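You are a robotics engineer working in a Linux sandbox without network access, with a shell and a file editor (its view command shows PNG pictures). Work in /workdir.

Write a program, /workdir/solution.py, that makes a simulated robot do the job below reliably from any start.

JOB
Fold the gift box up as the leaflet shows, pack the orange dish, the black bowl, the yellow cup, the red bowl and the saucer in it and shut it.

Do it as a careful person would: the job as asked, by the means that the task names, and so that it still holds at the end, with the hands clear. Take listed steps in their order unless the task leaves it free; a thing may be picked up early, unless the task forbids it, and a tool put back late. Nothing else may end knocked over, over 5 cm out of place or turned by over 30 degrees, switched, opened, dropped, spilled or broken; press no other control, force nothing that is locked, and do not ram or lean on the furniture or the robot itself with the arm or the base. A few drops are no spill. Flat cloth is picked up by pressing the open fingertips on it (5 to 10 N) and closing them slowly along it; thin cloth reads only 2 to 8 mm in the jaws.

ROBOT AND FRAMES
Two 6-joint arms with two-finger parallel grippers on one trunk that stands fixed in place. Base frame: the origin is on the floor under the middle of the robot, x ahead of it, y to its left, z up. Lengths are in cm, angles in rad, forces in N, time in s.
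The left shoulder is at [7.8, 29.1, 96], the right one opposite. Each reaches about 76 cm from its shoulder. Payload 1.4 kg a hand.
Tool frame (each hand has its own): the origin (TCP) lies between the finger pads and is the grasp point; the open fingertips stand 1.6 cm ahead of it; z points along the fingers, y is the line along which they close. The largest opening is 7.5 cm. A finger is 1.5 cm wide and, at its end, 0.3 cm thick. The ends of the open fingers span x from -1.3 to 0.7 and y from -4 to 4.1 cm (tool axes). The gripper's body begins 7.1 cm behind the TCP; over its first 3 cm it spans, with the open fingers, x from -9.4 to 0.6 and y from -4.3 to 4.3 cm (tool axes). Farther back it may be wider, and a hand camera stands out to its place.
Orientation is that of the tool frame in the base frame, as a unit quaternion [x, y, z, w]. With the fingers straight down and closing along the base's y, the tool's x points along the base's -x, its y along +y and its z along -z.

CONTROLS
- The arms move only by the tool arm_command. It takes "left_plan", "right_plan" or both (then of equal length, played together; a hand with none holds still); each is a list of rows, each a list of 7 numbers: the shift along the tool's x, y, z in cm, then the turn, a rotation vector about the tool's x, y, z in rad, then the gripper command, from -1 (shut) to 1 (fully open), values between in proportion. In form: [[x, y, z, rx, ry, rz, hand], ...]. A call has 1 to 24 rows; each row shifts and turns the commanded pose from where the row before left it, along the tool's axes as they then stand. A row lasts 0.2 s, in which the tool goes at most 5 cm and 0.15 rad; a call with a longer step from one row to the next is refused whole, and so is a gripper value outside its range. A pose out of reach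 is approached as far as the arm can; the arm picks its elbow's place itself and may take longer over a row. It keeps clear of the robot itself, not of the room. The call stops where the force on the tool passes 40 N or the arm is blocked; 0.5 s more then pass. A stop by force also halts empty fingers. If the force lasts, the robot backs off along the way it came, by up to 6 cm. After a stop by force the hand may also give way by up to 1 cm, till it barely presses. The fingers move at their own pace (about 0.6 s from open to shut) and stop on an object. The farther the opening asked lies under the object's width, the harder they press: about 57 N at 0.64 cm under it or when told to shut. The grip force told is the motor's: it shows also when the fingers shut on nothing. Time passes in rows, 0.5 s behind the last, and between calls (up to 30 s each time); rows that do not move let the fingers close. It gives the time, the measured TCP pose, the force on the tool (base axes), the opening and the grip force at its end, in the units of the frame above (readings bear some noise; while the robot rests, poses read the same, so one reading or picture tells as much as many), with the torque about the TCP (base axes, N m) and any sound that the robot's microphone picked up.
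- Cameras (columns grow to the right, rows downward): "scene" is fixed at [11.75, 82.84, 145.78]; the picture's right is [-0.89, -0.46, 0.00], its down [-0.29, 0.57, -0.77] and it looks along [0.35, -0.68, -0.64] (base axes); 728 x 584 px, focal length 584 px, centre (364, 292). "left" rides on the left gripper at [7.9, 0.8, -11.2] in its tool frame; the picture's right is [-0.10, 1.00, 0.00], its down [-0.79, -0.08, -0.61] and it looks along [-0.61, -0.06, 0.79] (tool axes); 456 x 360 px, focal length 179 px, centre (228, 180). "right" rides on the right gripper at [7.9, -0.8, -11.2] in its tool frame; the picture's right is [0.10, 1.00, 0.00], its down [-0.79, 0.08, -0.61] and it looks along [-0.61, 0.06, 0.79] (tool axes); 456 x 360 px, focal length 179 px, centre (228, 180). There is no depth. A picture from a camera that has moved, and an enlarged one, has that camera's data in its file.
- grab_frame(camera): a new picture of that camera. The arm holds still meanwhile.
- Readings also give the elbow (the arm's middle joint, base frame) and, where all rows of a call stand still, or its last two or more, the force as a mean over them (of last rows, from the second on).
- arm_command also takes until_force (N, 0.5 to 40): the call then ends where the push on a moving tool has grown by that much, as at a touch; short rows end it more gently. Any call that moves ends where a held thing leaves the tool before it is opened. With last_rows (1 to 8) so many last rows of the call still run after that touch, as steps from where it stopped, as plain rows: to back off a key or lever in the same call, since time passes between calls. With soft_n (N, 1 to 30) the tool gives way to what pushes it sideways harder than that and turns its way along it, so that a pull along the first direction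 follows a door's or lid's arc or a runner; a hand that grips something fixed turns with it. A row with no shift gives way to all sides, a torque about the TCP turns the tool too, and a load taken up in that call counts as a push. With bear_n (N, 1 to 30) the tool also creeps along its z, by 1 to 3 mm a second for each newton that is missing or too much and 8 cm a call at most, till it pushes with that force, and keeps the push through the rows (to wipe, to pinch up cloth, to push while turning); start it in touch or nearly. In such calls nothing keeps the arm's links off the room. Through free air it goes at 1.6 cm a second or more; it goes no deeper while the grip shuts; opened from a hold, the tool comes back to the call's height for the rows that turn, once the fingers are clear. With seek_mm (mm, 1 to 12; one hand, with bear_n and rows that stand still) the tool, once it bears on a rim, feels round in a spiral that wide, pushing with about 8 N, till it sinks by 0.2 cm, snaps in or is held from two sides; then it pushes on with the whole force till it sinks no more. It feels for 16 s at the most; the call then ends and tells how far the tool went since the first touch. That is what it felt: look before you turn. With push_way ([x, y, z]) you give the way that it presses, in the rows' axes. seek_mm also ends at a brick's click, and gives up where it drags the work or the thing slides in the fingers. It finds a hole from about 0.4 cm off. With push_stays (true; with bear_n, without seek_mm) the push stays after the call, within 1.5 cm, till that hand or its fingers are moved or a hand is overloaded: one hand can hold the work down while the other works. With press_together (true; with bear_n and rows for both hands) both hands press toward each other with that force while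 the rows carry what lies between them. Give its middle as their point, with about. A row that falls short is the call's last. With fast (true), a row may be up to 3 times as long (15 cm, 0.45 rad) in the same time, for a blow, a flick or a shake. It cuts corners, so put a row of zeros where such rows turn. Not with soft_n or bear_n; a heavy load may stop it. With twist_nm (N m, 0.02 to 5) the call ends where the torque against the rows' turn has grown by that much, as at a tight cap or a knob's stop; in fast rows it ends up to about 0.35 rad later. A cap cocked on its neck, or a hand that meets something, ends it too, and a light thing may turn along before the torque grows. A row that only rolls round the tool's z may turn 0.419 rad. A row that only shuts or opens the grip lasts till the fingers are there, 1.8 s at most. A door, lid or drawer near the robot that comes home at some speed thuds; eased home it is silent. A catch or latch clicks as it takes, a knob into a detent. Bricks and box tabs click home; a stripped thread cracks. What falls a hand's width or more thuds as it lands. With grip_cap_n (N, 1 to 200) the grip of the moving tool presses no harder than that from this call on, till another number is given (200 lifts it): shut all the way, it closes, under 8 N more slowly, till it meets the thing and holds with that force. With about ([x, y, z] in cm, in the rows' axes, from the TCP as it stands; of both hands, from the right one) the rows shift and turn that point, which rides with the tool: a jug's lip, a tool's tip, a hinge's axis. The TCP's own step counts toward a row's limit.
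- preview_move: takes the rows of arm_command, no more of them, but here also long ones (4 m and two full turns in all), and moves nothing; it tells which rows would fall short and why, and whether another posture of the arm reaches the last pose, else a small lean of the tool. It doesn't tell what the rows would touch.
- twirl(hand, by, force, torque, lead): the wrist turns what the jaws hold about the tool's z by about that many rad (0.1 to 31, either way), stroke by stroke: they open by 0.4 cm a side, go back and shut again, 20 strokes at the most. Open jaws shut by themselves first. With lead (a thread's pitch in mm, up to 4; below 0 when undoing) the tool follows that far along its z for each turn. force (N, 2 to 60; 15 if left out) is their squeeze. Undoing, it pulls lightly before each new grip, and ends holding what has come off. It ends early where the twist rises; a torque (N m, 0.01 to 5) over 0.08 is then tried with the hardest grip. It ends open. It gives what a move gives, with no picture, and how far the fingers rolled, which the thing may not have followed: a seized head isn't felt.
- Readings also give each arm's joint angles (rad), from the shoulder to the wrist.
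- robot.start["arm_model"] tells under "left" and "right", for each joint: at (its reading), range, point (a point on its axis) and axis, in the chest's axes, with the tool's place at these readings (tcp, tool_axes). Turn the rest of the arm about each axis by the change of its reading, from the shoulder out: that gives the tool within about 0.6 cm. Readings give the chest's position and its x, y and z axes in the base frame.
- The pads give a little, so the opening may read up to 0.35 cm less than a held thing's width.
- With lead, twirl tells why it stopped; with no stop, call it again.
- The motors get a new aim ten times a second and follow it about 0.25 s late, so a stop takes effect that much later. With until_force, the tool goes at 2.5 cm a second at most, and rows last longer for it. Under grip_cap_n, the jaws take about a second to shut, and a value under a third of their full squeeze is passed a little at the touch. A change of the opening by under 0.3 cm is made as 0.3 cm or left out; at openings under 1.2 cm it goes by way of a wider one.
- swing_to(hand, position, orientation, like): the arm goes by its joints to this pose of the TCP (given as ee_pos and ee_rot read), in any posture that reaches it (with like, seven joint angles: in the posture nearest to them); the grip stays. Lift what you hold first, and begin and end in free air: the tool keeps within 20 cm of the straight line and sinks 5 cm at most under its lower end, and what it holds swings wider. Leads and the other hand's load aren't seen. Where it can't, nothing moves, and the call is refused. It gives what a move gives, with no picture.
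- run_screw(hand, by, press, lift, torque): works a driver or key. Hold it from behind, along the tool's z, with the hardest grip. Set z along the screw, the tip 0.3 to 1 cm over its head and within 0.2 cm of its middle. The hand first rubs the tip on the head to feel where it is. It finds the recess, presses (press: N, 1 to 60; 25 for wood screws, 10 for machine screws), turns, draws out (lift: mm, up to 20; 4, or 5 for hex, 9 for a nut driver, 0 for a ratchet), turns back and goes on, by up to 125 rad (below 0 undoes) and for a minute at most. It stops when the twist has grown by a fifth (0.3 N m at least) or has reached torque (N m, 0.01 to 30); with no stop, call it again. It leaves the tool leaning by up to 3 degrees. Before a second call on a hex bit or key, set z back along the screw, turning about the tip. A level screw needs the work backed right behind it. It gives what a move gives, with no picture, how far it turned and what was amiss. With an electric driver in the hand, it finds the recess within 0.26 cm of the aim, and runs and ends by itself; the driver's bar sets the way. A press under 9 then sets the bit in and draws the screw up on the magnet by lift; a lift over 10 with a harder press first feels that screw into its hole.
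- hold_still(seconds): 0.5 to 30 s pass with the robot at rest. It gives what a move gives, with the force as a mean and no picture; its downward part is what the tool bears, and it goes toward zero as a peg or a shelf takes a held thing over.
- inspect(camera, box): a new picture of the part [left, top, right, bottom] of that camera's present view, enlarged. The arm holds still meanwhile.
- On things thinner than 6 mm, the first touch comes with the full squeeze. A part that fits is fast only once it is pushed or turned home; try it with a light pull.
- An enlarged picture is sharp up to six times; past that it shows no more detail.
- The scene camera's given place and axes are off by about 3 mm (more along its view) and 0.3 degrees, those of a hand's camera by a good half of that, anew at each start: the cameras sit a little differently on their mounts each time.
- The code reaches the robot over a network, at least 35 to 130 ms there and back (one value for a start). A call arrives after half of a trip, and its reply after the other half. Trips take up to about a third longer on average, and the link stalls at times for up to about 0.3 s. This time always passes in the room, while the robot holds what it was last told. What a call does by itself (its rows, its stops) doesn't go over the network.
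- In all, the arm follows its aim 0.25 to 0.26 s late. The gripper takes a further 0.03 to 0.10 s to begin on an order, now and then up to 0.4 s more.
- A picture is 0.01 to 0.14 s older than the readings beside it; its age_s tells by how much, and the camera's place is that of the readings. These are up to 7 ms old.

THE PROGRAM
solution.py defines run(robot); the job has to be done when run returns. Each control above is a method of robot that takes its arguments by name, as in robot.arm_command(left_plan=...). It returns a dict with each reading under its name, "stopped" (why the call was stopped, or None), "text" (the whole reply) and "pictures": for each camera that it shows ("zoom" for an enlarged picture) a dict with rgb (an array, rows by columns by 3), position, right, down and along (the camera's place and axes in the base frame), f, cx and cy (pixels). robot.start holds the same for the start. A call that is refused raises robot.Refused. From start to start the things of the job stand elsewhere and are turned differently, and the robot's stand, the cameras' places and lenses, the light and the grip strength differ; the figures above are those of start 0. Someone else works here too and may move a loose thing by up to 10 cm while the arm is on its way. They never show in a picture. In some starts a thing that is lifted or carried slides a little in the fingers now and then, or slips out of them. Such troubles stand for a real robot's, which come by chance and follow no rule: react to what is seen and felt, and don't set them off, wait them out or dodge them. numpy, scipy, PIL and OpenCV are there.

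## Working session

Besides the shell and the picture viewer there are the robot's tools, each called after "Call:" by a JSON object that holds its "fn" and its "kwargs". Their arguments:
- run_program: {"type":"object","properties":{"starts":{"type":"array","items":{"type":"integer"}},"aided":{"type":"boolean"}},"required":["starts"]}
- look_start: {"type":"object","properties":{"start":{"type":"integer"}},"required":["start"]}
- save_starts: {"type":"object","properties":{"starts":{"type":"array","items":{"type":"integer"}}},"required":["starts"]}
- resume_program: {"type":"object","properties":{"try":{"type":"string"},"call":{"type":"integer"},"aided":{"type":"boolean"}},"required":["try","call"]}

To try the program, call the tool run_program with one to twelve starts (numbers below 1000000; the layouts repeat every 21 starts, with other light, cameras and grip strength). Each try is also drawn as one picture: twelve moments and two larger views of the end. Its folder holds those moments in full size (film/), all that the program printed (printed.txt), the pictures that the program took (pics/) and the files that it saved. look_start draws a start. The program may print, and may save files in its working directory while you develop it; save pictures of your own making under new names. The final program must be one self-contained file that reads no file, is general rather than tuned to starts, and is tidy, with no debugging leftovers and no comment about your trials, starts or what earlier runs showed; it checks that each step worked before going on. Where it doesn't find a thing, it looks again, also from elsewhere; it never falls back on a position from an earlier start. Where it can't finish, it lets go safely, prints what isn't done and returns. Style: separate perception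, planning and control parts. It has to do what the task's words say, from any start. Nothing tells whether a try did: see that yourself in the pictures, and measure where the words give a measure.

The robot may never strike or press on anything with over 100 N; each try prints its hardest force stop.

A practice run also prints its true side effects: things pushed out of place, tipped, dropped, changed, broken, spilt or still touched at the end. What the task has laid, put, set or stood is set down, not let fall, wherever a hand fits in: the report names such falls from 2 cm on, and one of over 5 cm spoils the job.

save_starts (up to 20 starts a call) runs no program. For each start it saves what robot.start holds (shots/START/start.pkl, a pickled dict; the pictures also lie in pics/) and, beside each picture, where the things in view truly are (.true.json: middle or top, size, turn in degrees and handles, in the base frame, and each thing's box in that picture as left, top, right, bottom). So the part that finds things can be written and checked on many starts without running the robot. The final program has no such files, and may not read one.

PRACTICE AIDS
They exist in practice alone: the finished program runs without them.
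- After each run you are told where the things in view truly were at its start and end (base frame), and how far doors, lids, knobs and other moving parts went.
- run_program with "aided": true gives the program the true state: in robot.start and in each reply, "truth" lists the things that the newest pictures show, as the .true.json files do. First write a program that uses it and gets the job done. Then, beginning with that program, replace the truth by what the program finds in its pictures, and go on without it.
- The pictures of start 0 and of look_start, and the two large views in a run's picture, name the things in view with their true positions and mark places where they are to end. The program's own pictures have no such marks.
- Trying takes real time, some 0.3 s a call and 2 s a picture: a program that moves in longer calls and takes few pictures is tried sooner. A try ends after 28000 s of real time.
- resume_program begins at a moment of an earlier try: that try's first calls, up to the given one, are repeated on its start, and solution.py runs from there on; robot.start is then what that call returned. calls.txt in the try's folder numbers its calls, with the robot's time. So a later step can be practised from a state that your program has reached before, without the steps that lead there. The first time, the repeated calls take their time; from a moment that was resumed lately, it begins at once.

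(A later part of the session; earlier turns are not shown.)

```bash
cd /workdir && cat src/c_see.py
```

```text
# ======================================================================================
# Perception: the box, and the errors of arms and cameras
# ======================================================================================

def rim_samples(spacing=0.6):
    """Points on the panels' rims: panel, place, outward normal, and the crease they lie on."""
    rows = []
    loops = [(name, panel.outline, 1) for name, panel in PANELS.items()]
    loops += [("floor", np.array(slot), -1) for slot in SLOTS]
    for name, outline, sense in loops:
        for a, b in zip(outline, np.roll(outline, -1, 0)):
            length = np.linalg.norm(b - a)
            count = int(length / spacing)
            normal = vec(b[1] - a[1], a[0] - b[0]) / length
            if inside(outline, ((a + b) / 2 + 0.02 * normal)[None])[0] == (sense > 0):
                normal = -normal
            for i in range(count):
                point = a + (b - a) * (i + 0.5) / count
                beyond = (point + 0.05 * normal)[None]
                crease = 0
                for other, panel in PANELS.items():
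                    if other != name and sense > 0 and inside(panel.outline, beyond)[0]:
                        crease = max(NAMES.index(other), NAMES.index(name))
                rows.append((NAMES.index(name), *point, 0, *normal, 0, crease))
    rows = np.array(rows)
    return rows[:, 0].astype(int), rows[:, 1:4], rows[:, 4:7], rows[:, 7].astype(int)


RIM_PANEL, RIM_POINT, RIM_NORMAL, RIM_CREASE = rim_samples()


def carried_by(name):
    """Indices of a panel and of all that hang on it."""
    group = [name]
    for other, panel in PANELS.items():
        if panel.parent in group:
            group.append(other)
    return [NAMES.index(n) for n in group]


CARRIED = {name: np.isin(np.arange(len(NAMES)), carried_by(name)) for name in NAMES}
CARD_CHROMA = vec(0.27, -0.38)      # log(R / G) and log(B / G) of brown card in white light


class View:
    """A picture with its camera, whose pose is corrected by a small twist about a pivot."""

    def __init__(self, picture, pivot, twist_per_state):
        self.rgb = np.asarray(picture["rgb"])
        self.log = np.log(cv2.GaussianBlur(self.rgb.astype(np.float32), (0, 0), 0.7) + 6)
        self.given_at = np.array(picture["position"], float)
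        self.given_rot = axes(picture["along"], picture["right"])
        self.f = float(picture["f"])
        self.centre = vec(picture["cx"], picture["cy"]) - 0.5
        self.pivot = pivot
        self.twist_per_state = twist_per_state
        self.hidden = np.zeros(self.rgb.shape[:2], np.uint8)
        self.card = CARD_CHROMA

    def correct(self, state):
        twist = self.twist_per_state @ state
        spin = turn(twist[3:])
        self.rot = spin @ self.given_rot
        self.moved_pivot = self.pivot + twist[:3]
        self.at = self.moved_pivot + spin @ (self.given_at - self.pivot)

    def project(self, points):
        """Pixels and depths of points."""
        local = (np.asarray(points, float) - self.at) @ self.rot
        depth = local[..., 2]
        return self.centre + self.f * local[..., :2] / np.maximum(depth, 0.5)[..., None], depth

    def scale(self, box):
        """Pixels to the centimetre at the box."""
        return self.f / np.linalg.norm(self.at - box.point(UP))

    def on_level(self, pixels, height):
        """Where the rays of pixels meet a level plane."""
        flat = (np.asarray(pixels, float) - self.centre) / self.f
        rays = np.concatenate([flat, np.ones_like(flat[..., :1])], -1) @ self.rot.T
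        return self.at + rays * ((height - self.at[2]) / np.minimum(rays[..., 2:], -1e-3))

    def hide(self, hull, grow):
        """Marks what a convex body covers."""
        pixels, depth = self.project(hull)
        if depth.min() > 1.0:
            outline = cv2.convexHull(np.clip(pixels, -5000, 5000).astype(np.int32))
            cv2.fillConvexPoly(self.hidden, outline, 1)
            cv2.polylines(self.hidden, [outline], True, 1, max(1, int(2 * grow * self.f / depth.mean())))

    def shows(self, points, border=3):
        pixels, depth = self.project(points)
        height, width = self.hidden.shape
        column, row = np.round(pixels).astype(int).T
        within = ((depth > 3) & (column >= border) & (column < width - border)
                  & (row >= border) & (row < height - border))
        return within & (self.hidden[row.clip(0, height - 1), column.clip(0, width - 1)] == 0)

    def sample(self, image, pixels):
        pixels = pixels.astype(np.float32)
        return cv2.remap(image, pixels[..., 0], pixels[..., 1], cv2.INTER_LINEAR,
                         borderMode=cv2.BORDER_REPLICATE)


def chroma(log):
    return np.stack([log[..., 0] - log[..., 1], log[..., 2] - log[..., 1]], -1)


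def card_likeness(log, card):
    off = chroma(log) - card
    along = off @ unit(card)
    across = off @ unit((card[1], -card[0]))
    return np.exp(-0.5 * ((along / 0.2) ** 2 + (across / 0.09) ** 2))


def rough_card_likeness(log):
    """The same for card under any light."""
    off = chroma(log) - CARD_CHROMA
    along, across = off @ unit(CARD_CHROMA), off @ unit((CARD_CHROMA[1], -CARD_CHROMA[0]))
    return np.exp(-0.5 * ((along / 0.2) ** 2 + (across / 0.11) ** 2))


def visible_rims(box, view, wanted=None):
    """The rim points on the faces that the camera sees: index, place and normal in the picture."""
    frames = box.frames()
    rots = np.array([frames[n][0] for n in NAMES])
    shifts = np.array([frames[n][1] for n in NAMES])
    folded = np.array([True] + [abs(box.angles[n]) > 0.6 for n in NAMES[1:]])
    keep = folded[RIM_CREASE] if wanted is None else folded[RIM_CREASE] & wanted[RIM_PANEL]
    index = np.flatnonzero(keep)
    rot = rots[RIM_PANEL[index]]
    points = np.einsum("nij,nj->ni", rot, RIM_POINT[index]) + shifts[RIM_PANEL[index]]
    normals = np.einsum("nij,nj->ni", rot, RIM_NORMAL[index])
    sight = view.at - points
    facing = np.einsum("ni,ni->n", sight, rot[:, :, 2]) / np.linalg.norm(sight, axis=1)
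    points = points + np.sign(facing)[:, None] * rot[:, :, 2] * CARD / 2
    concave = (RIM_CREASE[index] > 0) & (facing > 0)
    points = points - concave[:, None] * normals * CARD / 2
    good = view.shows(points) & (np.abs(facing) > 0.1)
    for k, name in enumerate(NAMES):
        eye = (view.at - shifts[k]) @ rots[k]
        spot = (points - 0.1 * normals - shifts[k]) @ rots[k]
        behind = good & (spot[:, 2] * np.sign(eye[2]) < -0.05) & (RIM_PANEL[index] != k)
        if behind.any():
            part = (spot[behind, 2] / (spot[behind, 2] - eye[2]))[:, None]
            good[behind] = ~inside(PANELS[name].outline, (spot[behind] * (1 - part) + eye * part)[:, :2])
    index, points, normals, rot = index[good], points[good], normals[good], rot[good]
    pixels = view.project(points)[0]
    along = view.project(points + 0.1 * np.cross(rot[:, :, 2], normals))[0] - pixels
    across = np.stack([along[:, 1], -along[:, 0]], 1) / (np.linalg.norm(along, axis=1)[:, None] + 1e-9)
    outward = view.project(points + 0.1 * normals)[0] - pixels
    across *= np.sign(np.einsum("ni,ni->n", across, outward))[:, None]
    return index, points, pixels, across


def edge_strength(view, pixels, across, reach):
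    """How much each place on the normals looks like the end of a card face, within +-reach px."""
    steps = np.arange(-reach - 3, reach + 4)
    line = pixels[:, None] + steps[None, :, None] * across[:, None]
    along = np.stack([across[:, 1], -across[:, 0]], 1)[:, None]
    log = sum(view.sample(view.log, line + k * along) for k in (-1.5, 0, 1.5)) / 3
    step = log[:, 4:-2] - log[:, 2:-4]
    contrast = np.abs(step.mean(2)) + np.linalg.norm(chroma(step), axis=2)
    strength = card_likeness(log[:, :-6], view.card) * contrast / (contrast + 0.25)
    return strength * (view.sample(view.hidden, line[:, 3:-3]) == 0)


def learn_card_colour(box, view):
    """Takes the card's colour in this picture from where the box should be."""
    _, _, pixels, across = visible_rims(box, view)
    if len(pixels) > 10:
        log = view.sample(view.log, pixels[:, None] - across[:, None] * vec(4, 9, 15)[:, None])
        log = log.reshape(-1, 3)
        colours = chroma(log)[np.linalg.norm(chroma(log) - CARD_CHROMA, axis=1) < 0.28]
        if len(colours) > 20:
            view.card = np.median(colours, 0)


def match_rims(box, view, reach, wanted=None):
    """Pairs rim points with edges in the picture: index, point, normal, miss (px) and weight."""
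    index, points, pixels, across = visible_rims(box, view, wanted)
    if len(index) == 0:
        return index, points, across, np.zeros(0), np.zeros(0)
    strength = edge_strength(view, pixels, across, reach + 1)
    middle = strength[:, 1:-1]
    peaks = middle * (middle >= strength[:, :-2]) * (middle >= strength[:, 2:])
    offsets = np.arange(-reach, reach + 1)
    best = (peaks * np.exp(-0.5 * (offsets / reach) ** 2)).argmax(1)
    rows = np.arange(len(index))
    low, top, high = (strength[rows, best + k] for k in range(3))
    miss = offsets[best] + np.clip(0.5 * (high - low) / (2 * top - low - high + 1e-6), -0.5, 0.5)
    weight = np.clip((peaks[rows, best] - 0.12) / 0.3, 0, 1) * np.where(RIM_CREASE[index] > 0, 0.3, 1)
    return index, points, across, miss, weight


def rim_support(box, view, wanted, slack):
    """Evidence for a state of the box: rim points within a slack of edges count for it, the others against."""
    index, _, pixels, across = visible_rims(box, view, wanted)
    if len(index) == 0:
        return 0.0
    reach = int(np.clip(round(slack * view.scale(box)), 1, 8))
    strength = edge_strength(view, pixels, across, reach).max(1)
    return float(((np.minimum(strength, 0.6) - 0.2) * np.where(RIM_CREASE[index], 0.3, 1)).sum())


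def card_or_table(view):
    """For each pixel 1 where it shows card, -1 where it shows the green table, and else 0."""
    table = chroma(view.log)[..., 0] < view.card[0] - 0.33
    return ((card_likeness(view.log, view.card) > 0.4).astype(np.float32) - table) * (view.hidden == 0)


def silhouette(box, view):
    mask = np.zeros(view.hidden.shape, np.uint8)
    for name, (rot, shift) in box.frames().items():
        cv2.fillPoly(mask, [view.project(PANELS[name].outline @ rot[:, :2].T + shift)[0].round().astype(np.int32)], 1)
    return mask


def misfit_area(box, view):
    """The square centimetres of card seen clearly beside the box's silhouette, and of table seen within it."""
    mask, kinds, scale = silhouette(box, view), card_or_table(view), view.scale(box)
    beside, within = (cv2.distanceTransform(part, cv2.DIST_L2, 3) / scale for part in (1 - mask, mask))
    return (((kinds > 0) & (beside > 0.4) & (beside < 3)).sum() + ((kinds < 0) & (within > 0.4)).sum()) / scale ** 2


def silhouette_points(box, view):
    """Points that should look like card (+1), and points of the table round it that shouldn't (-1)."""
    card = card_points(box)[::4]
    grid = np.array(list(itertools.product(np.arange(-19, 19.1, 1.5), np.arange(-25, 40, 1.5), [0])))
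    table = grid @ box.rot.T + box.point((0, 0, 0))
    table = table[cKDTree(card[:, :2]).query(table[:, :2])[0] < 5]
    free = np.ones(len(table), bool)
    for name, (rot, shift) in box.frames().items():
        eye, spot = (view.at - shift) @ rot, (table - shift) @ rot
        part = (spot[:, 2] / (spot[:, 2] - eye[2]))[:, None]
        free &= ~inside(PANELS[name].outline, (spot * (1 - part) + eye * part)[:, :2])
    return np.vstack([card, table[free]]), np.repeat([1.0, -1.0], [len(card), free.sum()])


def silhouette_scores(box, view, points, signs, likeness, changes):
    """How well the card's silhouette fits, for many twists of the camera with shifts of the box."""
    spins = Rotation.from_rotvec(changes[:, 3:6]).as_matrix()
    yaws = Rotation.from_rotvec(changes[:, 8:9] * UP).as_matrix()
    middle = box.point((0, 0, 0))
    centres = middle + changes[:, 6:9] * vec(1, 1, 0) - view.moved_pivot - changes[:, :3]
    moved = ((points - middle) @ yaws.swapaxes(1, 2) + centres[:, None]) @ spins + view.moved_pivot
    pixels, depth = view.project(moved)
    values = cv2.remap(likeness, *pixels.astype(np.float32).transpose(2, 0, 1), cv2.INTER_NEAREST) * (depth > 3)
    return (values * signs + 0.5 * (values == 0)).sum(1)


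class Fit:
    """An estimate from one picture, with its distance from the prior and the rim points that bear it out."""

    def __init__(self, mean, cov, surprise, index, found):
        self.mean, self.cov, self.surprise, self.index, self.found = mean, cov, surprise, index, found

    def judge(self, box, view, suspects):
        """Rates the fit, and tells which panels are astray in it and which it shows clearly."""
        cut, misfit = RIM_CREASE[self.index] == 0, misfit_area(box, view)
        visible, matched, borne = (np.bincount(RIM_PANEL[self.index[part]], minlength=len(NAMES))
                                   for part in (cut, cut & self.found, self.found))
        self.matched, self.share, self.misfit = matched.sum(), matched.sum() / (visible.sum() + 3), misfit
        self.merit = 3 * matched.sum() - 2 * visible.sum() - self.surprise - 2 * misfit
        self.astray = [name for name in NAMES[1:] if name in suspects and misfit > 8
                       or matched[CARRIED[name]].sum() < 0.55 * visible[CARRIED[name]].sum() - 3]
        in_view = view.shows(card_points(box))
        self.seen = {name for name, part in CARRIED.items() if name not in self.astray
                     and borne[part].sum() >= 8 and in_view[part[CARD_PANEL]].mean() > 0.33}


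class Belief:
    """Joint estimate, with covariance, of the box and of the errors of arms and scene camera.

    An arm's part holds joint offsets (6), a shift (3), sag under its own weight (3), give under
    load (6) and a local remainder (6) that fades as the arm moves on.
    """

    ARM = {"left": slice(0, 24), "right": slice(24, 48)}
    SCENE = slice(48, 54)
    INDEX = {name: 54 + i for i, name in enumerate(["x", "y", "yaw"] + NAMES[1:])}
    LOCAL_SPREAD, SCENE_SPREAD = np.repeat([0.13, 0.004], 3), np.repeat([0.35, 0.005], 3)

    def __init__(self):
        arm = np.concatenate([[0.01] * 3, [0.05] * 3, [1.0] * 3, [0.02] * 3, [0.06] * 6, self.LOCAL_SPREAD])
        spread = np.concatenate([arm, arm, self.SCENE_SPREAD, [9, 10, 0.35], [0.003] * 14])
        self.mean = np.zeros(len(spread))
        self.mean[self.INDEX["x"]] = 43.0       # the box is first looked for in front of the robot
        self.cov = np.diag(spread ** 2)
        self.locked, self.contents = False, {}
        self.unseen = set()                     # creases that have changed since a picture showed them
        self.guesses = []                       # shapes that they may have made, with the spreads of their angles
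        self.rumours = []                       # unexpected shapes that single pictures have shown, with the cameras' places
        for part in self.ARM.values():
            self.mean[part][12:18] = 0.1
            self.tie_shift_to_offsets(part)

    def tie_shift_to_offsets(self, part):
        """The readings place a downward tool to about a centimetre, whatever its turn's error."""
        hand = "left" if part.start == 0 else "right"
        q = inverse(hand, vec(40, 15 * HANDS[hand], TABLE + 8), np.diag([-1.0, 1, -1]))
        rows = self.arm_twist(hand, q, np.zeros(6))[:3]
        gain = self.cov @ rows.T @ np.linalg.inv(rows @ self.cov @ rows.T + 0.7 ** 2 * np.eye(3))
        self.cov = self.cov - gain @ rows @ self.cov

    def arm_twist(self, hand, q, strain):
        """The matrix that gives, from the state, the twist of the true tool from the read one."""
        tcp, rot, (shoulder, elbow, pitch, wrist) = arm_chain(hand, q)
        jac = jacobian(hand, q, tcp)
        out = rz(-HANDS[hand] * q[0])[:, 0]
        levers = vec((pitch + 0.5 * elbow - 1.5 * shoulder) @ out / 50 - 1, (pitch - elbow) @ out / 25 - 1,
                     (wrist + 3 * rot[:, 2] - pitch) @ out / 10)
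        matrix = np.zeros((6, len(self.mean)))
        matrix[:, self.ARM[hand]] = np.hstack([jac, np.eye(6, 3), jac[:, 1:4] * levers, -jac * strain, np.eye(6)])
        return matrix

    def arm_moved(self, hand, joint_change):
        local = np.arange(self.ARM[hand].stop - 6, self.ARM[hand].stop)
        keep = math.exp(-np.linalg.norm(joint_change * vec(2, 2, 2, 1, 1, 0.5)) / 1.0)
        self.mean[local] *= keep
        self.cov[local] *= keep
        self.cov[:, local] *= keep
        self.cov[local, local] += (1 - keep ** 2) * self.LOCAL_SPREAD ** 2

    @property
    def box(self):
        value = {name: float(self.mean[i]) for name, i in self.INDEX.items()}
        return Box(value.pop("x"), value.pop("y"), value.pop("yaw"), value, self.locked, self.contents)

    def spread(self, name):
        index = [self.INDEX[crease] for crease in creases_of(name)]
        return math.sqrt(self.cov[np.ix_(index, index)].sum())

    def unsure(self):
        return [name for name in NAMES[1:] if name != "wall top" and self.spread(name) > 0.06]

    def expect(self, name, value, spread):
        """Starts a quantity anew from a guess."""
        i = self.INDEX[name]
        self.mean[i], self.cov[i], self.cov[:, i] = value, 0, 0
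        self.cov[i, i] = spread ** 2

    def expect_angles(self, box, spreads):
        for name, spread in spreads.items():
            self.expect(name, box.angles[name], spread)

    def loosen(self, name, spread):
        self.cov[self.INDEX[name], self.INDEX[name]] += spread ** 2

    def loosen_place(self, shift):
        for name, spread in (("x", shift), ("y", shift), ("yaw", shift / 12)):
            self.loosen(name, spread)

    def slid(self, place):
        """The box has been taken to about a place."""
        for name, value, spread in zip(("x", "y", "yaw"), place, (1.0, 1.0, 0.08)):
            self.expect(name, value, spread)

    def lock(self):
        """The tabs have clicked, which squares the front wall and the sides, but may leave the inner wall a little high."""
        self.locked = True
        for name in ("front wall", "near side", "far side", "near front ear", "far front ear"):
            self.expect(name, 89.5 * DEG, 1.5 * DEG)
        self.expect("wall top", 81 * DEG, 0.5 * DEG)
        self.expect("inner wall", 98 * DEG, 0.5 * DEG)

    def search(self, view, seed=0):
        """Moves the estimate to where the card's silhouette fits the picture, however far that is."""
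        view.correct(self.mean)
        box, generator = self.box, np.random.default_rng(seed)
        points, signs = silhouette_points(box, view)
        likeness = np.tanh(2 * np.log(rough_card_likeness(view.log) / 0.25 + 1e-3)) * (view.hidden == 0)
        rows = np.vstack([view.twist_per_state, np.eye(len(self.mean))[[self.INDEX[k] for k in ("x", "y", "yaw")]]])
        prior = rows @ self.cov @ rows.T + 1e-10 * np.eye(9)
        root, mean, cov = np.linalg.cholesky(prior), np.zeros(9), 2.5 * np.eye(9)
        for count in (1200, 500, 400, 300, 300, 300, 300):
            draws = generator.multivariate_normal(mean, cov, count)
            scores = silhouette_scores(box, view, points, signs, likeness.astype(np.float32), draws @ root.T)
            best = draws[np.argsort(dot(draws, draws) - scores)[:35]]
            mean, cov = best.mean(0), 1.2 * np.cov(best.T) + 0.1 * cov
        self.mean = self.mean + self.cov @ rows.T @ np.linalg.solve(prior, root @ mean)

    def rim_rows(self, box, view, span, wanted):
        """Linearised equations from a view, the visible rim points and which of them lie on edges."""
        reach = int(np.clip(span * view.scale(box), 2, 40))
        index, points, across, miss, weight = match_rims(box, view, reach, wanted)
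        pixels, depth = view.project(points)
        lateral = dot(across, pixels - view.centre)
        grad = np.column_stack([view.f * across, -lateral]) / depth[:, None] @ view.rot.T
        rows = np.hstack([-grad, np.cross(grad, points - view.moved_pivot)]) @ view.twist_per_state
        rows[:, self.INDEX["x"]], rows[:, self.INDEX["y"]] = grad[:, 0], grad[:, 1]
        rows[:, self.INDEX["yaw"]] = np.cross(points - box.point(UP), grad)[:, 2]
        frames = box.frames()
        for name in NAMES[1:]:
            rot, shift = frames[name]
            moment = np.cross(points - rot @ PANELS[name].hinge - shift, grad) @ (rot @ PANELS[name].axis)
            rows[:, self.INDEX[name]] = moment * CARRIED[name][RIM_PANEL[index]]
        noise = np.hypot(0.5, 0.06 * view.f / depth)
        found = (weight > np.where(RIM_CREASE[index], 0.15, 0.3)) & (np.abs(miss) < 2.5 * noise)
        return rows / noise[:, None], miss / noise, weight, np.maximum(1, 0.3 * reach / noise), index, found

    def fit(self, view, prior, span, wanted=None):
        """Draws the model onto the edges that lie within span cm of it."""
        precision = np.linalg.inv(self.cov)
        spans = [span]
        while spans[-1] > 0.26:
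            spans.append(max(0.25, spans[-1] * 0.75))
        for span in [spans[0]] + spans + [0.25]:
            view.correct(self.mean)
            rows, miss, weight, width, index, found = self.rim_rows(self.box, view, span, wanted)
            step = np.zeros(len(prior))
            for _ in range(3):
                trust = 0.25 * weight * np.minimum(width, 3) / (width ** 2 + (miss - rows @ step) ** 2)
                normal = (rows.T * trust) @ rows + precision
                step = np.linalg.solve(normal, (rows.T * trust) @ miss + precision @ (prior - self.mean))
            self.mean = self.mean + step
        view.correct(self.mean)
        cov = np.linalg.inv(normal)
        return Fit(self.mean, (cov + cov.T) / 2, (self.mean - prior) @ precision @ (self.mean - prior), index, found)

    def scan(self, view, names, known):
        """Tries the angles of one crease, or of two in a row, and takes the best supported."""
        box, kinds, gap = self.box, card_or_table(view), 0.25 * len(names)
        grids = [np.arange(-0.1, 1.65 if name == "front wall" else 2.2,
                           gap / max(4.0, PANELS[name].length * {"back wall": 3, "front wall": 1.7}.get(name, 1)))
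                 for name in names]
        shapes = [box.copy(**dict(zip(names, angles))) for angles in itertools.product(*grids)]
        scores = np.array([0.5 * cv2.sumElems(kinds * silhouette(shape, view))[0] / view.scale(box) ** 2
                           - sum(2 * math.log1p(((shape.angles[name] - box.angles[name]) / self.spread(name)) ** 2 / 4)
                                 for name in names) for shape in shapes])
        best = max(np.argsort(-scores)[:130],
                   key=lambda k: scores[k] + rim_support(shapes[k], view, CARRIED[names[0]] & known, 0.6 * gap))
        for name in names:
            self.mean[self.INDEX[name]] = shapes[best].angles[name]

    def attempt(self, view, prior, span, tried):
        """Fits the panels whose angles are known, then finds the others, unless that fit has been tried before."""
        unsure = self.unsure()

        def known():
            return ~np.any([CARRIED[name] for name in unsure] + [np.zeros(len(NAMES), bool)], 0)

        view.correct(self.mean)
        learn_card_colour(self.box, view)
        fit = self.fit(view, prior, span, known())
        marks = view.project(card_points(self.box)[CARD_PANEL == 0])[0]
        if any(np.abs(marks - other).mean() < 0.1 * view.scale(self.box) for other in tried):
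            return None
        tried.append(marks)
        if unsure:
            while unsure:
                names = [unsure.pop(0)]
                if names == ["front wall"] and "inner wall" in unsure:
                    names.append(unsure.pop(unsure.index("inner wall")))
                self.scan(view, names, known())
            fit = self.fit(view, prior, 0.5)
        fit.judge(self.box, view, self.unseen)
        return fit

    def best_fit(self, view):
        """The best of some fits from several beginnings; the belief is left as it was."""
        prior, fits, tried = self.mean, [], []
        for seed, span in enumerate((0.8, 0.8, 1.3, 0.5)):
            self.mean = prior.copy()
            if seed:
                self.search(view, seed)
            if fit := self.attempt(view, prior, span, tried):
                fits.append(fit)
                if fit.share > 0.88 and fit.surprise < 25 and (seed or fit.matched > 120):
                    break
        self.mean = prior
        return max(fits, key=lambda fit: fit.merit)

    def guessing(self, box, spreads):
        """A copy of the belief in which some creases start anew from those of a box."""
        other = copy.deepcopy(self)
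        other.expect_angles(box, spreads)
        return other

    def doubting(self, astray):
        """A copy of the belief in which the creases that could have led some panels astray are all but unknown."""
        other = copy.deepcopy(self)
        for name in astray:
            if name not in FRONT + LID and PANELS[name].parent in astray:
                continue
            for crease in chain_of(name):
                if not (self.locked and crease in FRONT):
                    other.expect(crease, *((25 * DEG, 15 * DEG) if crease == "wall top" else (self.box.angles[crease], 40 * DEG)))
        return other

    def changed(self, names, guesses):
        """Some creases have changed, perhaps to one of some guesses."""
        self.unseen, self.guesses, self.rumours = set(names), guesses, []
        if guesses:
            self.expect_angles(*guesses[0])

    def open_guesses(self):
        return self.guesses if self.unseen else []

    def credits(self, fit, prior, view):
        """A crease that no hand has touched is taken to have turned far only once pictures from two places show that."""
        touched = self.unseen | set(prior.unsure())
        turned = [self.INDEX[name] for name in NAMES[1:]
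                  if not touched & set(chain_of(name)) and abs(fit.mean - prior.mean)[self.INDEX[name]] > 15 * DEG]
        if not turned or any(np.abs(fit.mean - mean)[turned].max() < 12 * DEG and np.linalg.norm(view.given_at - place) > 10
                             for mean, place in self.rumours):
            return True
        self.rumours.append((fit.mean, view.given_at))
        return False

    def update(self, view, least_share=0.7):
        """Takes in a picture, under the best of the open guesses; where it doesn't show the box, nothing changes."""
        priors = [self.guessing(*guess) for guess in self.open_guesses()] or [self]
        fit, prior = max(((prior.best_fit(view), prior) for prior in priors), key=lambda pair: pair[0].merit)
        if fit.astray and fit.matched >= 30:
            other = prior.doubting(fit.astray).best_fit(view)
            if (other.merit > fit.merit + 20 and other.matched - other.misfit > fit.matched - fit.misfit + 10
                    and self.credits(other, prior, view)):
                fit = other
        good = fit.matched >= 30 and fit.share >= least_share and fit.surprise < 80
        self.last_fit = fit
        if good:
            self.mean, self.cov = fit.mean, fit.cov
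            self.unseen -= fit.seen
            if (np.abs(self.mean[self.SCENE]) > 3.5 * self.SCENE_SPREAD).any():
                self.forget_scene_camera()
        view.correct(self.mean)
        return good

    def forget_scene_camera(self):
        """Only a false fit can have made its error that large."""
        self.mean[self.SCENE], self.cov[self.SCENE], self.cov[:, self.SCENE] = 0, 0, 0
        self.cov[self.SCENE, self.SCENE] = np.diag(self.SCENE_SPREAD ** 2)

    def take_in(self, views, known):
        """Takes in pictures, the clearest first, and that one beyond doubt if none has shown the box yet.

        Returns those that show it.
        """
        shown = []
        for view in sorted(views, key=lambda view: -self.best_fit(view).merit):
            if self.update(view, 0.7 if known or shown else 0.85):
                shown.append(view)
        return shown

    def find_again(self, view):
        """Takes in a picture that shows the box clearly, though some way from where it was believed to be."""
        before = self.mean.copy(), self.cov.copy()
        self.loosen_place(5.0)
        if self.update(view, 0.8) and self.last_fit.matched >= 70:
            return True
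        self.mean, self.cov = before
        view.correct(self.mean)
        return False
```

```bash
cd /workdir && cat src/c_see2.py src/e_control.py
```

```text
# ======================================================================================
# Perception: the table, the leaflet and the dishes
# ======================================================================================

COLOURS = {"table": ((-0.08, -0.22, 0), (0.045, 0.045, 0.4)), "card": ((0.22, -0.35, 0.07), (0.06, 0.06, 0.4)),
           "shaded card": ((0.32, -0.5, -0.6), (0.035, 0.05, 0.25)),
           **{name: (dish.colour, dish.spread) for name, dish in DISHES.items()}}
KINDS = list(COLOURS)
KIND_COLOUR, KIND_SPREAD = np.array(list(COLOURS.values()), np.float32).swapaxes(0, 1)


def colour_kinds(view):
    """What each pixel's colour is most like, once the cast and the light on table and card are taken out."""
    colour = np.dstack([chroma(view.log), view.log.mean(2)])
    spots = view.on_level(np.dstack(np.meshgrid(*map(np.arange, view.hidden.shape[::-1]))), TABLE)
    ground = (view.hidden == 0) & (np.abs(spots[..., 0] - 45) < 28) & (np.abs(spots[..., 1]) < 58)
    for tolerance in (0.16, 0.1, 0.08):
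        off = colour[..., None, :2] - KIND_COLOUR[:2, :2]
        distance = np.linalg.norm(off, axis=-1)
        alike = ground[..., None] & (distance < tolerance)
        if alike.sum() > 500:
            colour[..., :2] -= np.median(off[alike], 0)
    weight = alike.any(-1).astype(np.float32)
    overall = np.average(colour[..., 2], weights=weight + 1e-6)
    light, weight = (cv2.GaussianBlur(image, (0, 0), 14) for image in (weight * colour[..., 2], weight))
    colour[..., 2] -= (light + 0.02 * overall) / (weight + 0.02)
    misfit = (((colour[..., None, :] - KIND_COLOUR) / KIND_SPREAD) ** 2).sum(-1) + 2 * np.log(KIND_SPREAD).sum(1)
    return misfit.argmin(-1).astype(np.int16)


def level_grid(middle, half, step):
    xs, ys = (np.arange(middle[k] - half[k], middle[k] + half[k], step) for k in (0, 1))
    return np.dstack(np.broadcast_arrays(xs[:, None], ys, middle[2]))


def kinds_on_grid(view, kinds, grid):
    """The kind that the picture shows at each point of a grid; -1 where it shows none."""
    seen = view.shows(grid.reshape(-1, 3)).reshape(grid.shape[:2])
    return np.where(seen, cv2.remap(kinds, view.project(grid)[0].astype(np.float32), None, cv2.INTER_NEAREST), -1)


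def centroid(pixels):
    moments = cv2.moments(cv2.convexHull(pixels.astype(np.float32)))
    return vec(moments["m10"], moments["m01"]) / max(moments["m00"], 1e-6)


def centred(view, pixels, dish, centre):
    """Moves a dish's foot on its level till the dish covers the pixels of its colour."""
    for _ in range(3):
        halo = cv2.convexHull(view.project(centre + dish.points * vec(1.25, 1.25, 1))[0].astype(np.float32))
        blob = pixels[inside(halo[:, 0], pixels)]
        if len(blob) > 20 and view.shows(centre + dish.points).all():
            found, modelled = view.on_level([centroid(blob), centroid(view.project(centre + dish.points)[0])],
                                            centre[2] + dish.height)
            centre = centre + found - modelled
    return centre


def outlined(view, dish, centre):
    """The part of a dish's outline along which the picture has an edge."""
    pixels, depth = view.project(centre + dish.points)
    normals = arm_plane(np.arange(32) * math.pi / 16)[0][:, :2]
    reach = int(np.clip(round(0.3 * view.f / depth.mean()), 1, 6)) + 1
    outline = pixels[(pixels @ normals.T).argmax(0)]
    log = view.sample(view.log, outline[:, None] + np.arange(-reach, reach + 1)[:, None] * normals[:, None])
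    step = log[:, 2:] - log[:, :-2]
    return float(((np.abs(step.mean(2)) + np.linalg.norm(chroma(step), axis=2)).max(1) > 0.22).mean())


class Room:
    """The table's outline, the leaflet that stands on it and the dishes that lie about."""

    STEP, REACH = 0.5, 75.0
    GRID = level_grid(vec(55, 0, TABLE), (50, 85), STEP)

    def __init__(self):
        self.bare, self.seen = np.zeros((2, *self.GRID.shape[:2]))      # counts of pictures
        self.outline = self.leaflet = None
        self.dishes = {}

    def survey(self, views, box):
        """Maps the table and the leaflet."""
        for view in views:
            shown = kinds_on_grid(view, colour_kinds(view), self.GRID)
            self.seen += shown >= 0
            self.bare += shown == KINDS.index("table")
        to_card = cKDTree(card_points(box)[:, :2]).query(self.GRID[..., :2], distance_upper_bound=5)[0]
        table = cv2.morphologyEx(np.uint8(self.bare > 0.3 * self.seen), cv2.MORPH_OPEN, np.ones((5, 5))) > 0
        labels = cv2.connectedComponents(np.uint8(table | (to_card < 4)))[1]
        table &= labels == labels.flat[to_card.argmin()]
        if table.sum() > 1000:
            self.outline = ConvexHull(self.GRID[table][:, :2]).equations
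            self.leaflet = self.find_leaflet(to_card < 1.2)

    def find_leaflet(self, under_card):
        """The leaflet's foot is a line with open table before and beside it, and none to be seen behind it."""
        evidence = np.where(under_card | (self.bare > 0), 1, np.where(self.seen > 0, -1, 0)).astype(np.float32)
        evidence *= self.table_margin(self.GRID) > 0
        offsets = level_grid(vec(0, 0, 0), (26.01, 26.01), self.STEP)
        found = []
        for yaw in np.arange(-40, 41, 2) * DEG:
            behind, beside = np.moveaxis(offsets @ rz(yaw), -1, 0)[:2]
            beside = np.abs(beside) - Leaflet.WIDTH / 2
            template = np.where((behind > 0) & (beside < 0), -1.0, 1.0) * (np.abs(behind) < 4) * (beside < 4)
            scores = cv2.filter2D(evidence, -1, template.astype(np.float32))
            found.append((scores.max(), *self.GRID.reshape(-1, 3)[scores.argmax(), :2], yaw))
        return Leaflet(*max(found)[1:])

    def sighting(self, view, kinds, dish, around, half):
        """How well (0 to 1) a dish is seen on the level of a point and near it, and the middle of its foot."""
        step, rim = 0.3, 16
        grid = level_grid(around + 0.85 * dish.height * UP, np.add(half, rim * step), step)
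        own, margin = kinds_on_grid(view, kinds, grid) == KINDS.index(dish.name), self.table_margin(grid)
        offsets = np.arange(-rim, rim + 1) * step
        beyond = np.hypot(offsets[:, None], offsets) - dish.radius
        disc, ring = (mask / mask.sum() for mask in (beyond < -0.15, np.abs(beyond - 1.3) < 0.5))
        scores = cv2.filter2D(1.0 * own, -1, disc) - 1.3 * cv2.filter2D(1.0 * (own & (margin > 0)), -1, ring)
        scores -= (margin < 0.5) | (np.min([np.linalg.norm((grid - arm_base(hand))[..., :2], axis=-1) for hand in HANDS], 0) > self.REACH)
        scores, feet = scores[rim:-rim, rim:-rim].ravel(), grid[rim:-rim, rim:-rim].reshape(-1, 3) - 0.85 * dish.height * UP
        pixels = np.argwhere(cv2.medianBlur(np.uint8((kinds == KINDS.index(dish.name)) & (view.hidden == 0)), 3))[:, ::-1]
        pixels = pixels[self.table_margin(view.on_level(pixels, grid[0, 0, 2])) > -0.5]
        sightings = []
        for _ in range(4):
            foot = feet[scores.argmax()]
            centre = centred(view, pixels, dish, foot)
            sightings.append((scores.max() * outlined(view, dish, centre) ** 2, tuple(centre)))
            scores = np.where(np.linalg.norm(feet - foot, axis=1) < 4, -1, scores)
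        return max(sightings)

    def sightings(self, views, names):
        """The best sighting of each of some dishes: near its place if that is known, and else all over the table."""
        for view in views:
            view.hide(self.leaflet.hull, 0.3)
        kinds, best = [colour_kinds(view) for view in views], {}
        for name in names:
            area = (self.dishes[name], (13, 13)) if name in self.dishes else (vec(48, 0, TABLE), (36, 68))
            best[name] = max(self.sighting(view, kind, DISHES[name], *area) for view, kind in zip(views, kinds))
        return best

    def note(self, sightings, least):
        self.dishes.update({name: vec(*centre) for name, (score, centre) in sightings.items() if score > least})

    def table_margin(self, points):
        return -(points[..., :2] @ self.outline[:, :2].T + self.outline[:, 2]).max(-1)

    def leaflet_distance(self, points):
        return self.leaflet.distance(points) if self.leaflet else np.full(points.shape[:-1], math.inf)

    def dish_distance(self, name, points):
        dish, local = DISHES[name], points - self.dishes[name]
        return np.hypot(np.maximum(np.linalg.norm(local[..., :2], axis=-1) - dish.radius, 0),
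                        np.maximum(local[..., 2] - dish.height, 0))

# ======================================================================================
# Control
# ======================================================================================

class Arm:
    """One arm: turns goals into rows, allowing for its calibration, friction and softness."""

    def __init__(self, hand, belief, reply):
        self.hand, self.belief = hand, belief
        self.q = None
        self.read(reply)
        self.aim = self.q.copy()            # joint angles last commanded
        self.aim_pose = self.read_pose
        self.heading = np.zeros(6)          # the way each joint last went
        self.grip = self.opening
        self.goal = Goal(self.point(), self.pose()[1])

    def read(self, reply):
        q = np.array(reply[self.hand + "_joint angles"])[[0, 1, 3, 4, 5, 6]]
        if self.q is not None:
            self.belief.arm_moved(self.hand, q - self.q)
        self.q = q
        self.read_pose = (np.array(reply[self.hand + "_ee_pos"]),
                          Rotation.from_quat(reply[self.hand + "_ee_rot"]).as_matrix())
        self.opening = reply[self.hand + "_opening"]
        self.squeeze = reply[self.hand + "_grasp_force"]
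        self.wrench = np.array([*reply[self.hand + "_wrist_force"], *reply[self.hand + "_moment"]])

    @property
    def strain(self):
        """Each joint's lag behind its command: its torque over its stiffness."""
        return self.aim - self.q

    def twist_per_state(self):
        return self.belief.arm_twist(self.hand, self.q, self.strain)

    def pose(self):
        """The true TCP and orientation, as far as they are known."""
        twist = self.twist_per_state() @ self.belief.mean
        return self.read_pose[0] + twist[:3], turn(twist[3:]) @ self.read_pose[1]

    def point(self, at=TIP):
        tcp, rot = self.pose()
        return tcp + rot @ at

    def load(self, at=TIP):
        """The force that the tool exerts at a point, from the joints' lag."""
        tcp, rot = self.read_pose
        per_newton = jacobian(self.hand, self.q, tcp + rot @ at)[:3].T / 100 / JOINT_STIFFNESS[:, None]
        lag = self.strain - JOINT_SLACK * self.heading
        return np.linalg.lstsq(per_newton / JOINT_SLACK[:, None], lag / JOINT_SLACK, rcond=None)[0]

    def lag_for(self, q, goal):
        tcp, rot = forward(self.hand, q)
        lag = give(self.hand, q, tcp + rot @ goal.at, goal.force, goal.moment)
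        return lag / max(1.0, overreach(self.hand, q, lag))

    def posture(self):
        """The joint angles of a faultless arm that had its tool where this one truly is."""
        q = inverse(self.hand, *self.pose())
        return q if joint_margin(q) > -0.2 else self.q

    def joints_for(self, goal, guess):
        """The readings at which the tool is truly at a goal, and the lag that exerts its load."""
        q = guess
        for _ in range(3):
            lag = self.lag_for(q, goal)
            twist = self.belief.arm_twist(self.hand, q, lag) @ self.belief.mean
            q = nearest_posture(self.hand, goal.tcp - twist[:3], turn(-twist[3:]) @ goal.rot)
            if joint_margin(q) < -0.1:
                raise Setback(f"the {self.hand} hand can't reach {np.round(goal.point)}")
        return q, self.lag_for(q, goal)

    def waypoints(self, goals, step, turn_step):
        """Goals a row apart, from where the tool is; a load sets in gently, as the tool may not be in touch yet."""
        last = self.goal.but(point=self.point(self.goal.at), rot=self.pose()[1])
        for goal in goals:
            count = None
            while count != 1:
                distance = np.linalg.norm(goal.point - last.tcp - last.rot @ goal.at)
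                force_step = min(6.0, 1.2 + 0.5 * np.linalg.norm(last.force))
                count = math.ceil(max(1, distance / step, np.linalg.norm(rotvec_of(last.rot.T @ goal.rot)) / turn_step,
                                      np.linalg.norm(goal.force - last.force) / force_step) - 1e-6)
                last = last.toward(goal, 1 / count)
                yield last

    def aims(self, goals, step, turn_step):
        """Joint commands with finger openings, one a row."""
        q, lag, aims = self.q, self.lag_for(self.q, self.goal), []
        for goal in self.waypoints(goals, step, turn_step):
            q_next, lag_next = self.joints_for(goal, q)
            self.heading = np.where(np.abs(q_next - q) > 0.0015, np.sign(q_next - q),
                                    np.where(np.abs(lag_next - lag) > 0.003, np.sign(lag_next - lag), self.heading))
            q, lag = q_next, lag_next
            if goal.opening is not None:
                self.grip = goal.opening
            aims.append((q + lag + JOINT_SLACK * self.heading, self.grip))
        self.goal = goals[-1]
        return aims

    def rows(self, aims, limit=1):
        rows = []
        for aim, grip in aims:
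            self.aim = np.clip(aim, JOINT_LOW, JOINT_HIGH)
            (tcp, rot), (tcp_next, rot_next) = self.aim_pose, forward(self.hand, self.aim)
            spin = rotvec_of(rot.T @ rot_next)
            count = math.ceil(max(1, np.linalg.norm(tcp_next - tcp) / 4.9 / limit, np.linalg.norm(spin) / 0.148 / limit))
            for i in range(count):
                shift = (rot @ turn(spin * i / count)).T @ (tcp_next - tcp) / count
                rows.append([*shift.tolist(), *(spin / count).tolist(),
                             float(np.clip(2 * grip / FULL_OPENING - 1, -1, 1))])
            self.aim_pose = tcp_next, rot_next
        return rows

    def note_free(self):
        """After a move through free air, only friction keeps the joints from their command."""
        self.aim = self.q + JOINT_SLACK * self.heading
        self.aim_pose = forward(self.hand, self.aim)

    def infer_command(self):
        """The robot has not taken the rows as given; the motors' torque tells where its command is."""
        self.aim = self.q - give(self.hand, self.q, self.read_pose[0], self.wrench[:3], 100 * self.wrench[3:])
        self.aim_pose = forward(self.hand, self.aim)
        self.goal = Goal(self.point(), self.pose()[1], force=self.load())

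    def forget_command(self):
        """At a stop of either arm, the robot sets its commanded poses to the measured ones."""
        self.aim, self.aim_pose = self.q.copy(), self.read_pose
        self.heading = np.zeros(6)
        self.goal = Goal(self.point(), self.pose()[1])


class Rig:
    """Both arms and the cameras."""

    def __init__(self, robot):
        self.robot = robot
        self.belief = Belief()
        self.arms = {hand: Arm(hand, self.belief, robot.start) for hand in HANDS}
        self.scene_picture = robot.start["pictures"]["scene"]
        self.clicks = 0

    @property
    def box(self):
        return self.belief.box

    def call(self, name, **arguments):
        try:
            reply = getattr(self.robot, name)(**arguments)
        except self.robot.Refused as refusal:
            for arm in self.arms.values():
                arm.infer_command()
            raise Setback(f"a call was refused: {refusal}") from refusal
        if "left_joint angles" in reply:
            for arm in self.arms.values():
                arm.read(reply)
        self.clicks += reply["text"].partition("heard:")[2].partition("\n")[0].count("click")
        if self.clicks >= 2 and not self.belief.locked:
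            self.belief.lock()
        return reply

    def play(self, plans, **options):
        """Sends rows, which have to be played to their end."""
        length = max(len(rows) for rows in plans.values())
        for rows in plans.values():
            rows += [[0.0] * 6 + rows[-1][6:]] * (length - len(rows))
        for first in range(0, length, 24):
            reply = self.call("arm_command", **options,
                              **{hand + "_plan": rows[first:first + 24] for hand, rows in plans.items()})
            if reply["stopped"]:
                for arm in self.arms.values():
                    arm.forget_command()
                raise Setback(reply["stopped"])
            if "out of reach" in reply["text"]:
                for hand in plans:
                    self.arms[hand].infer_command()
                raise Setback("a move fell short")

    def move(self, goals, speed=10.0, free=False, dwell=0, **options):
        """Takes hands through lists of goals at about that many cm a second."""
        plans = {}
        for hand, path in goals.items():
            arm = self.arms[hand]
            aims = arm.aims(path, speed * 0.2, min(0.13, speed * 0.025))
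            plans[hand] = arm.rows(aims + aims[-1:] * dwell)
        self.play(plans, **options)
        if free:
            for hand in goals:
                self.arms[hand].note_free()

    def settle(self, hand, goal, tolerance=0.25, speed=10.0):
        """Moves through free air and corrects until the tool is at the goal."""
        arm = self.arms[hand]
        for _ in range(3):
            self.move({hand: [goal]}, speed, free=True)
            if (np.linalg.norm(arm.point(goal.at) - goal.point) < tolerance
                    and np.linalg.norm(rotvec_of(arm.pose()[1].T @ goal.rot)) < tolerance / 10):
                break

    def view(self, camera, picture=None):
        """A picture with its camera corrected and the robot's own parts masked."""
        if picture is None:
            picture = self.call("grab_frame", camera=camera)["pictures"][camera]
        if camera == "scene":
            matrix = np.zeros((6, len(self.belief.mean)))
            matrix[:, Belief.SCENE] = np.eye(6)
            view = View(picture, np.array(picture["position"], float), matrix)
        else:
            view = View(picture, self.arms[camera].read_pose[0], self.arms[camera].twist_per_state())
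        view.correct(self.belief.mean)
        for hand, arm in self.arms.items():
            tcp, rot = arm.pose()
            hulls = [hull @ rot.T + tcp for hull in hand_hulls(arm.opening)]
            if hand == camera:
                hulls = hulls[:-2]
            else:
                hulls += link_hulls(hand, arm.q)
            for hull in hulls:
                view.hide(hull, 0.15 if hand == camera else 0.5)
        return view

    def scene_close_up(self, centre, radius):
        """An enlarged view from the scene camera."""
        whole = self.view("scene", self.scene_picture)
        pixel, depth = whole.project(centre)
        height, width = whole.hidden.shape
        half = min(radius * whole.f / depth / height * 2, 1.0) * vec(width, height) / 2
        pixel = np.clip(pixel, half, vec(width, height) - half)
        window = [int(v) for v in (*(pixel - half), *(pixel + half))]
        return self.view("scene", self.call("inspect", camera="scene", box=window)["pictures"]["zoom"])
```

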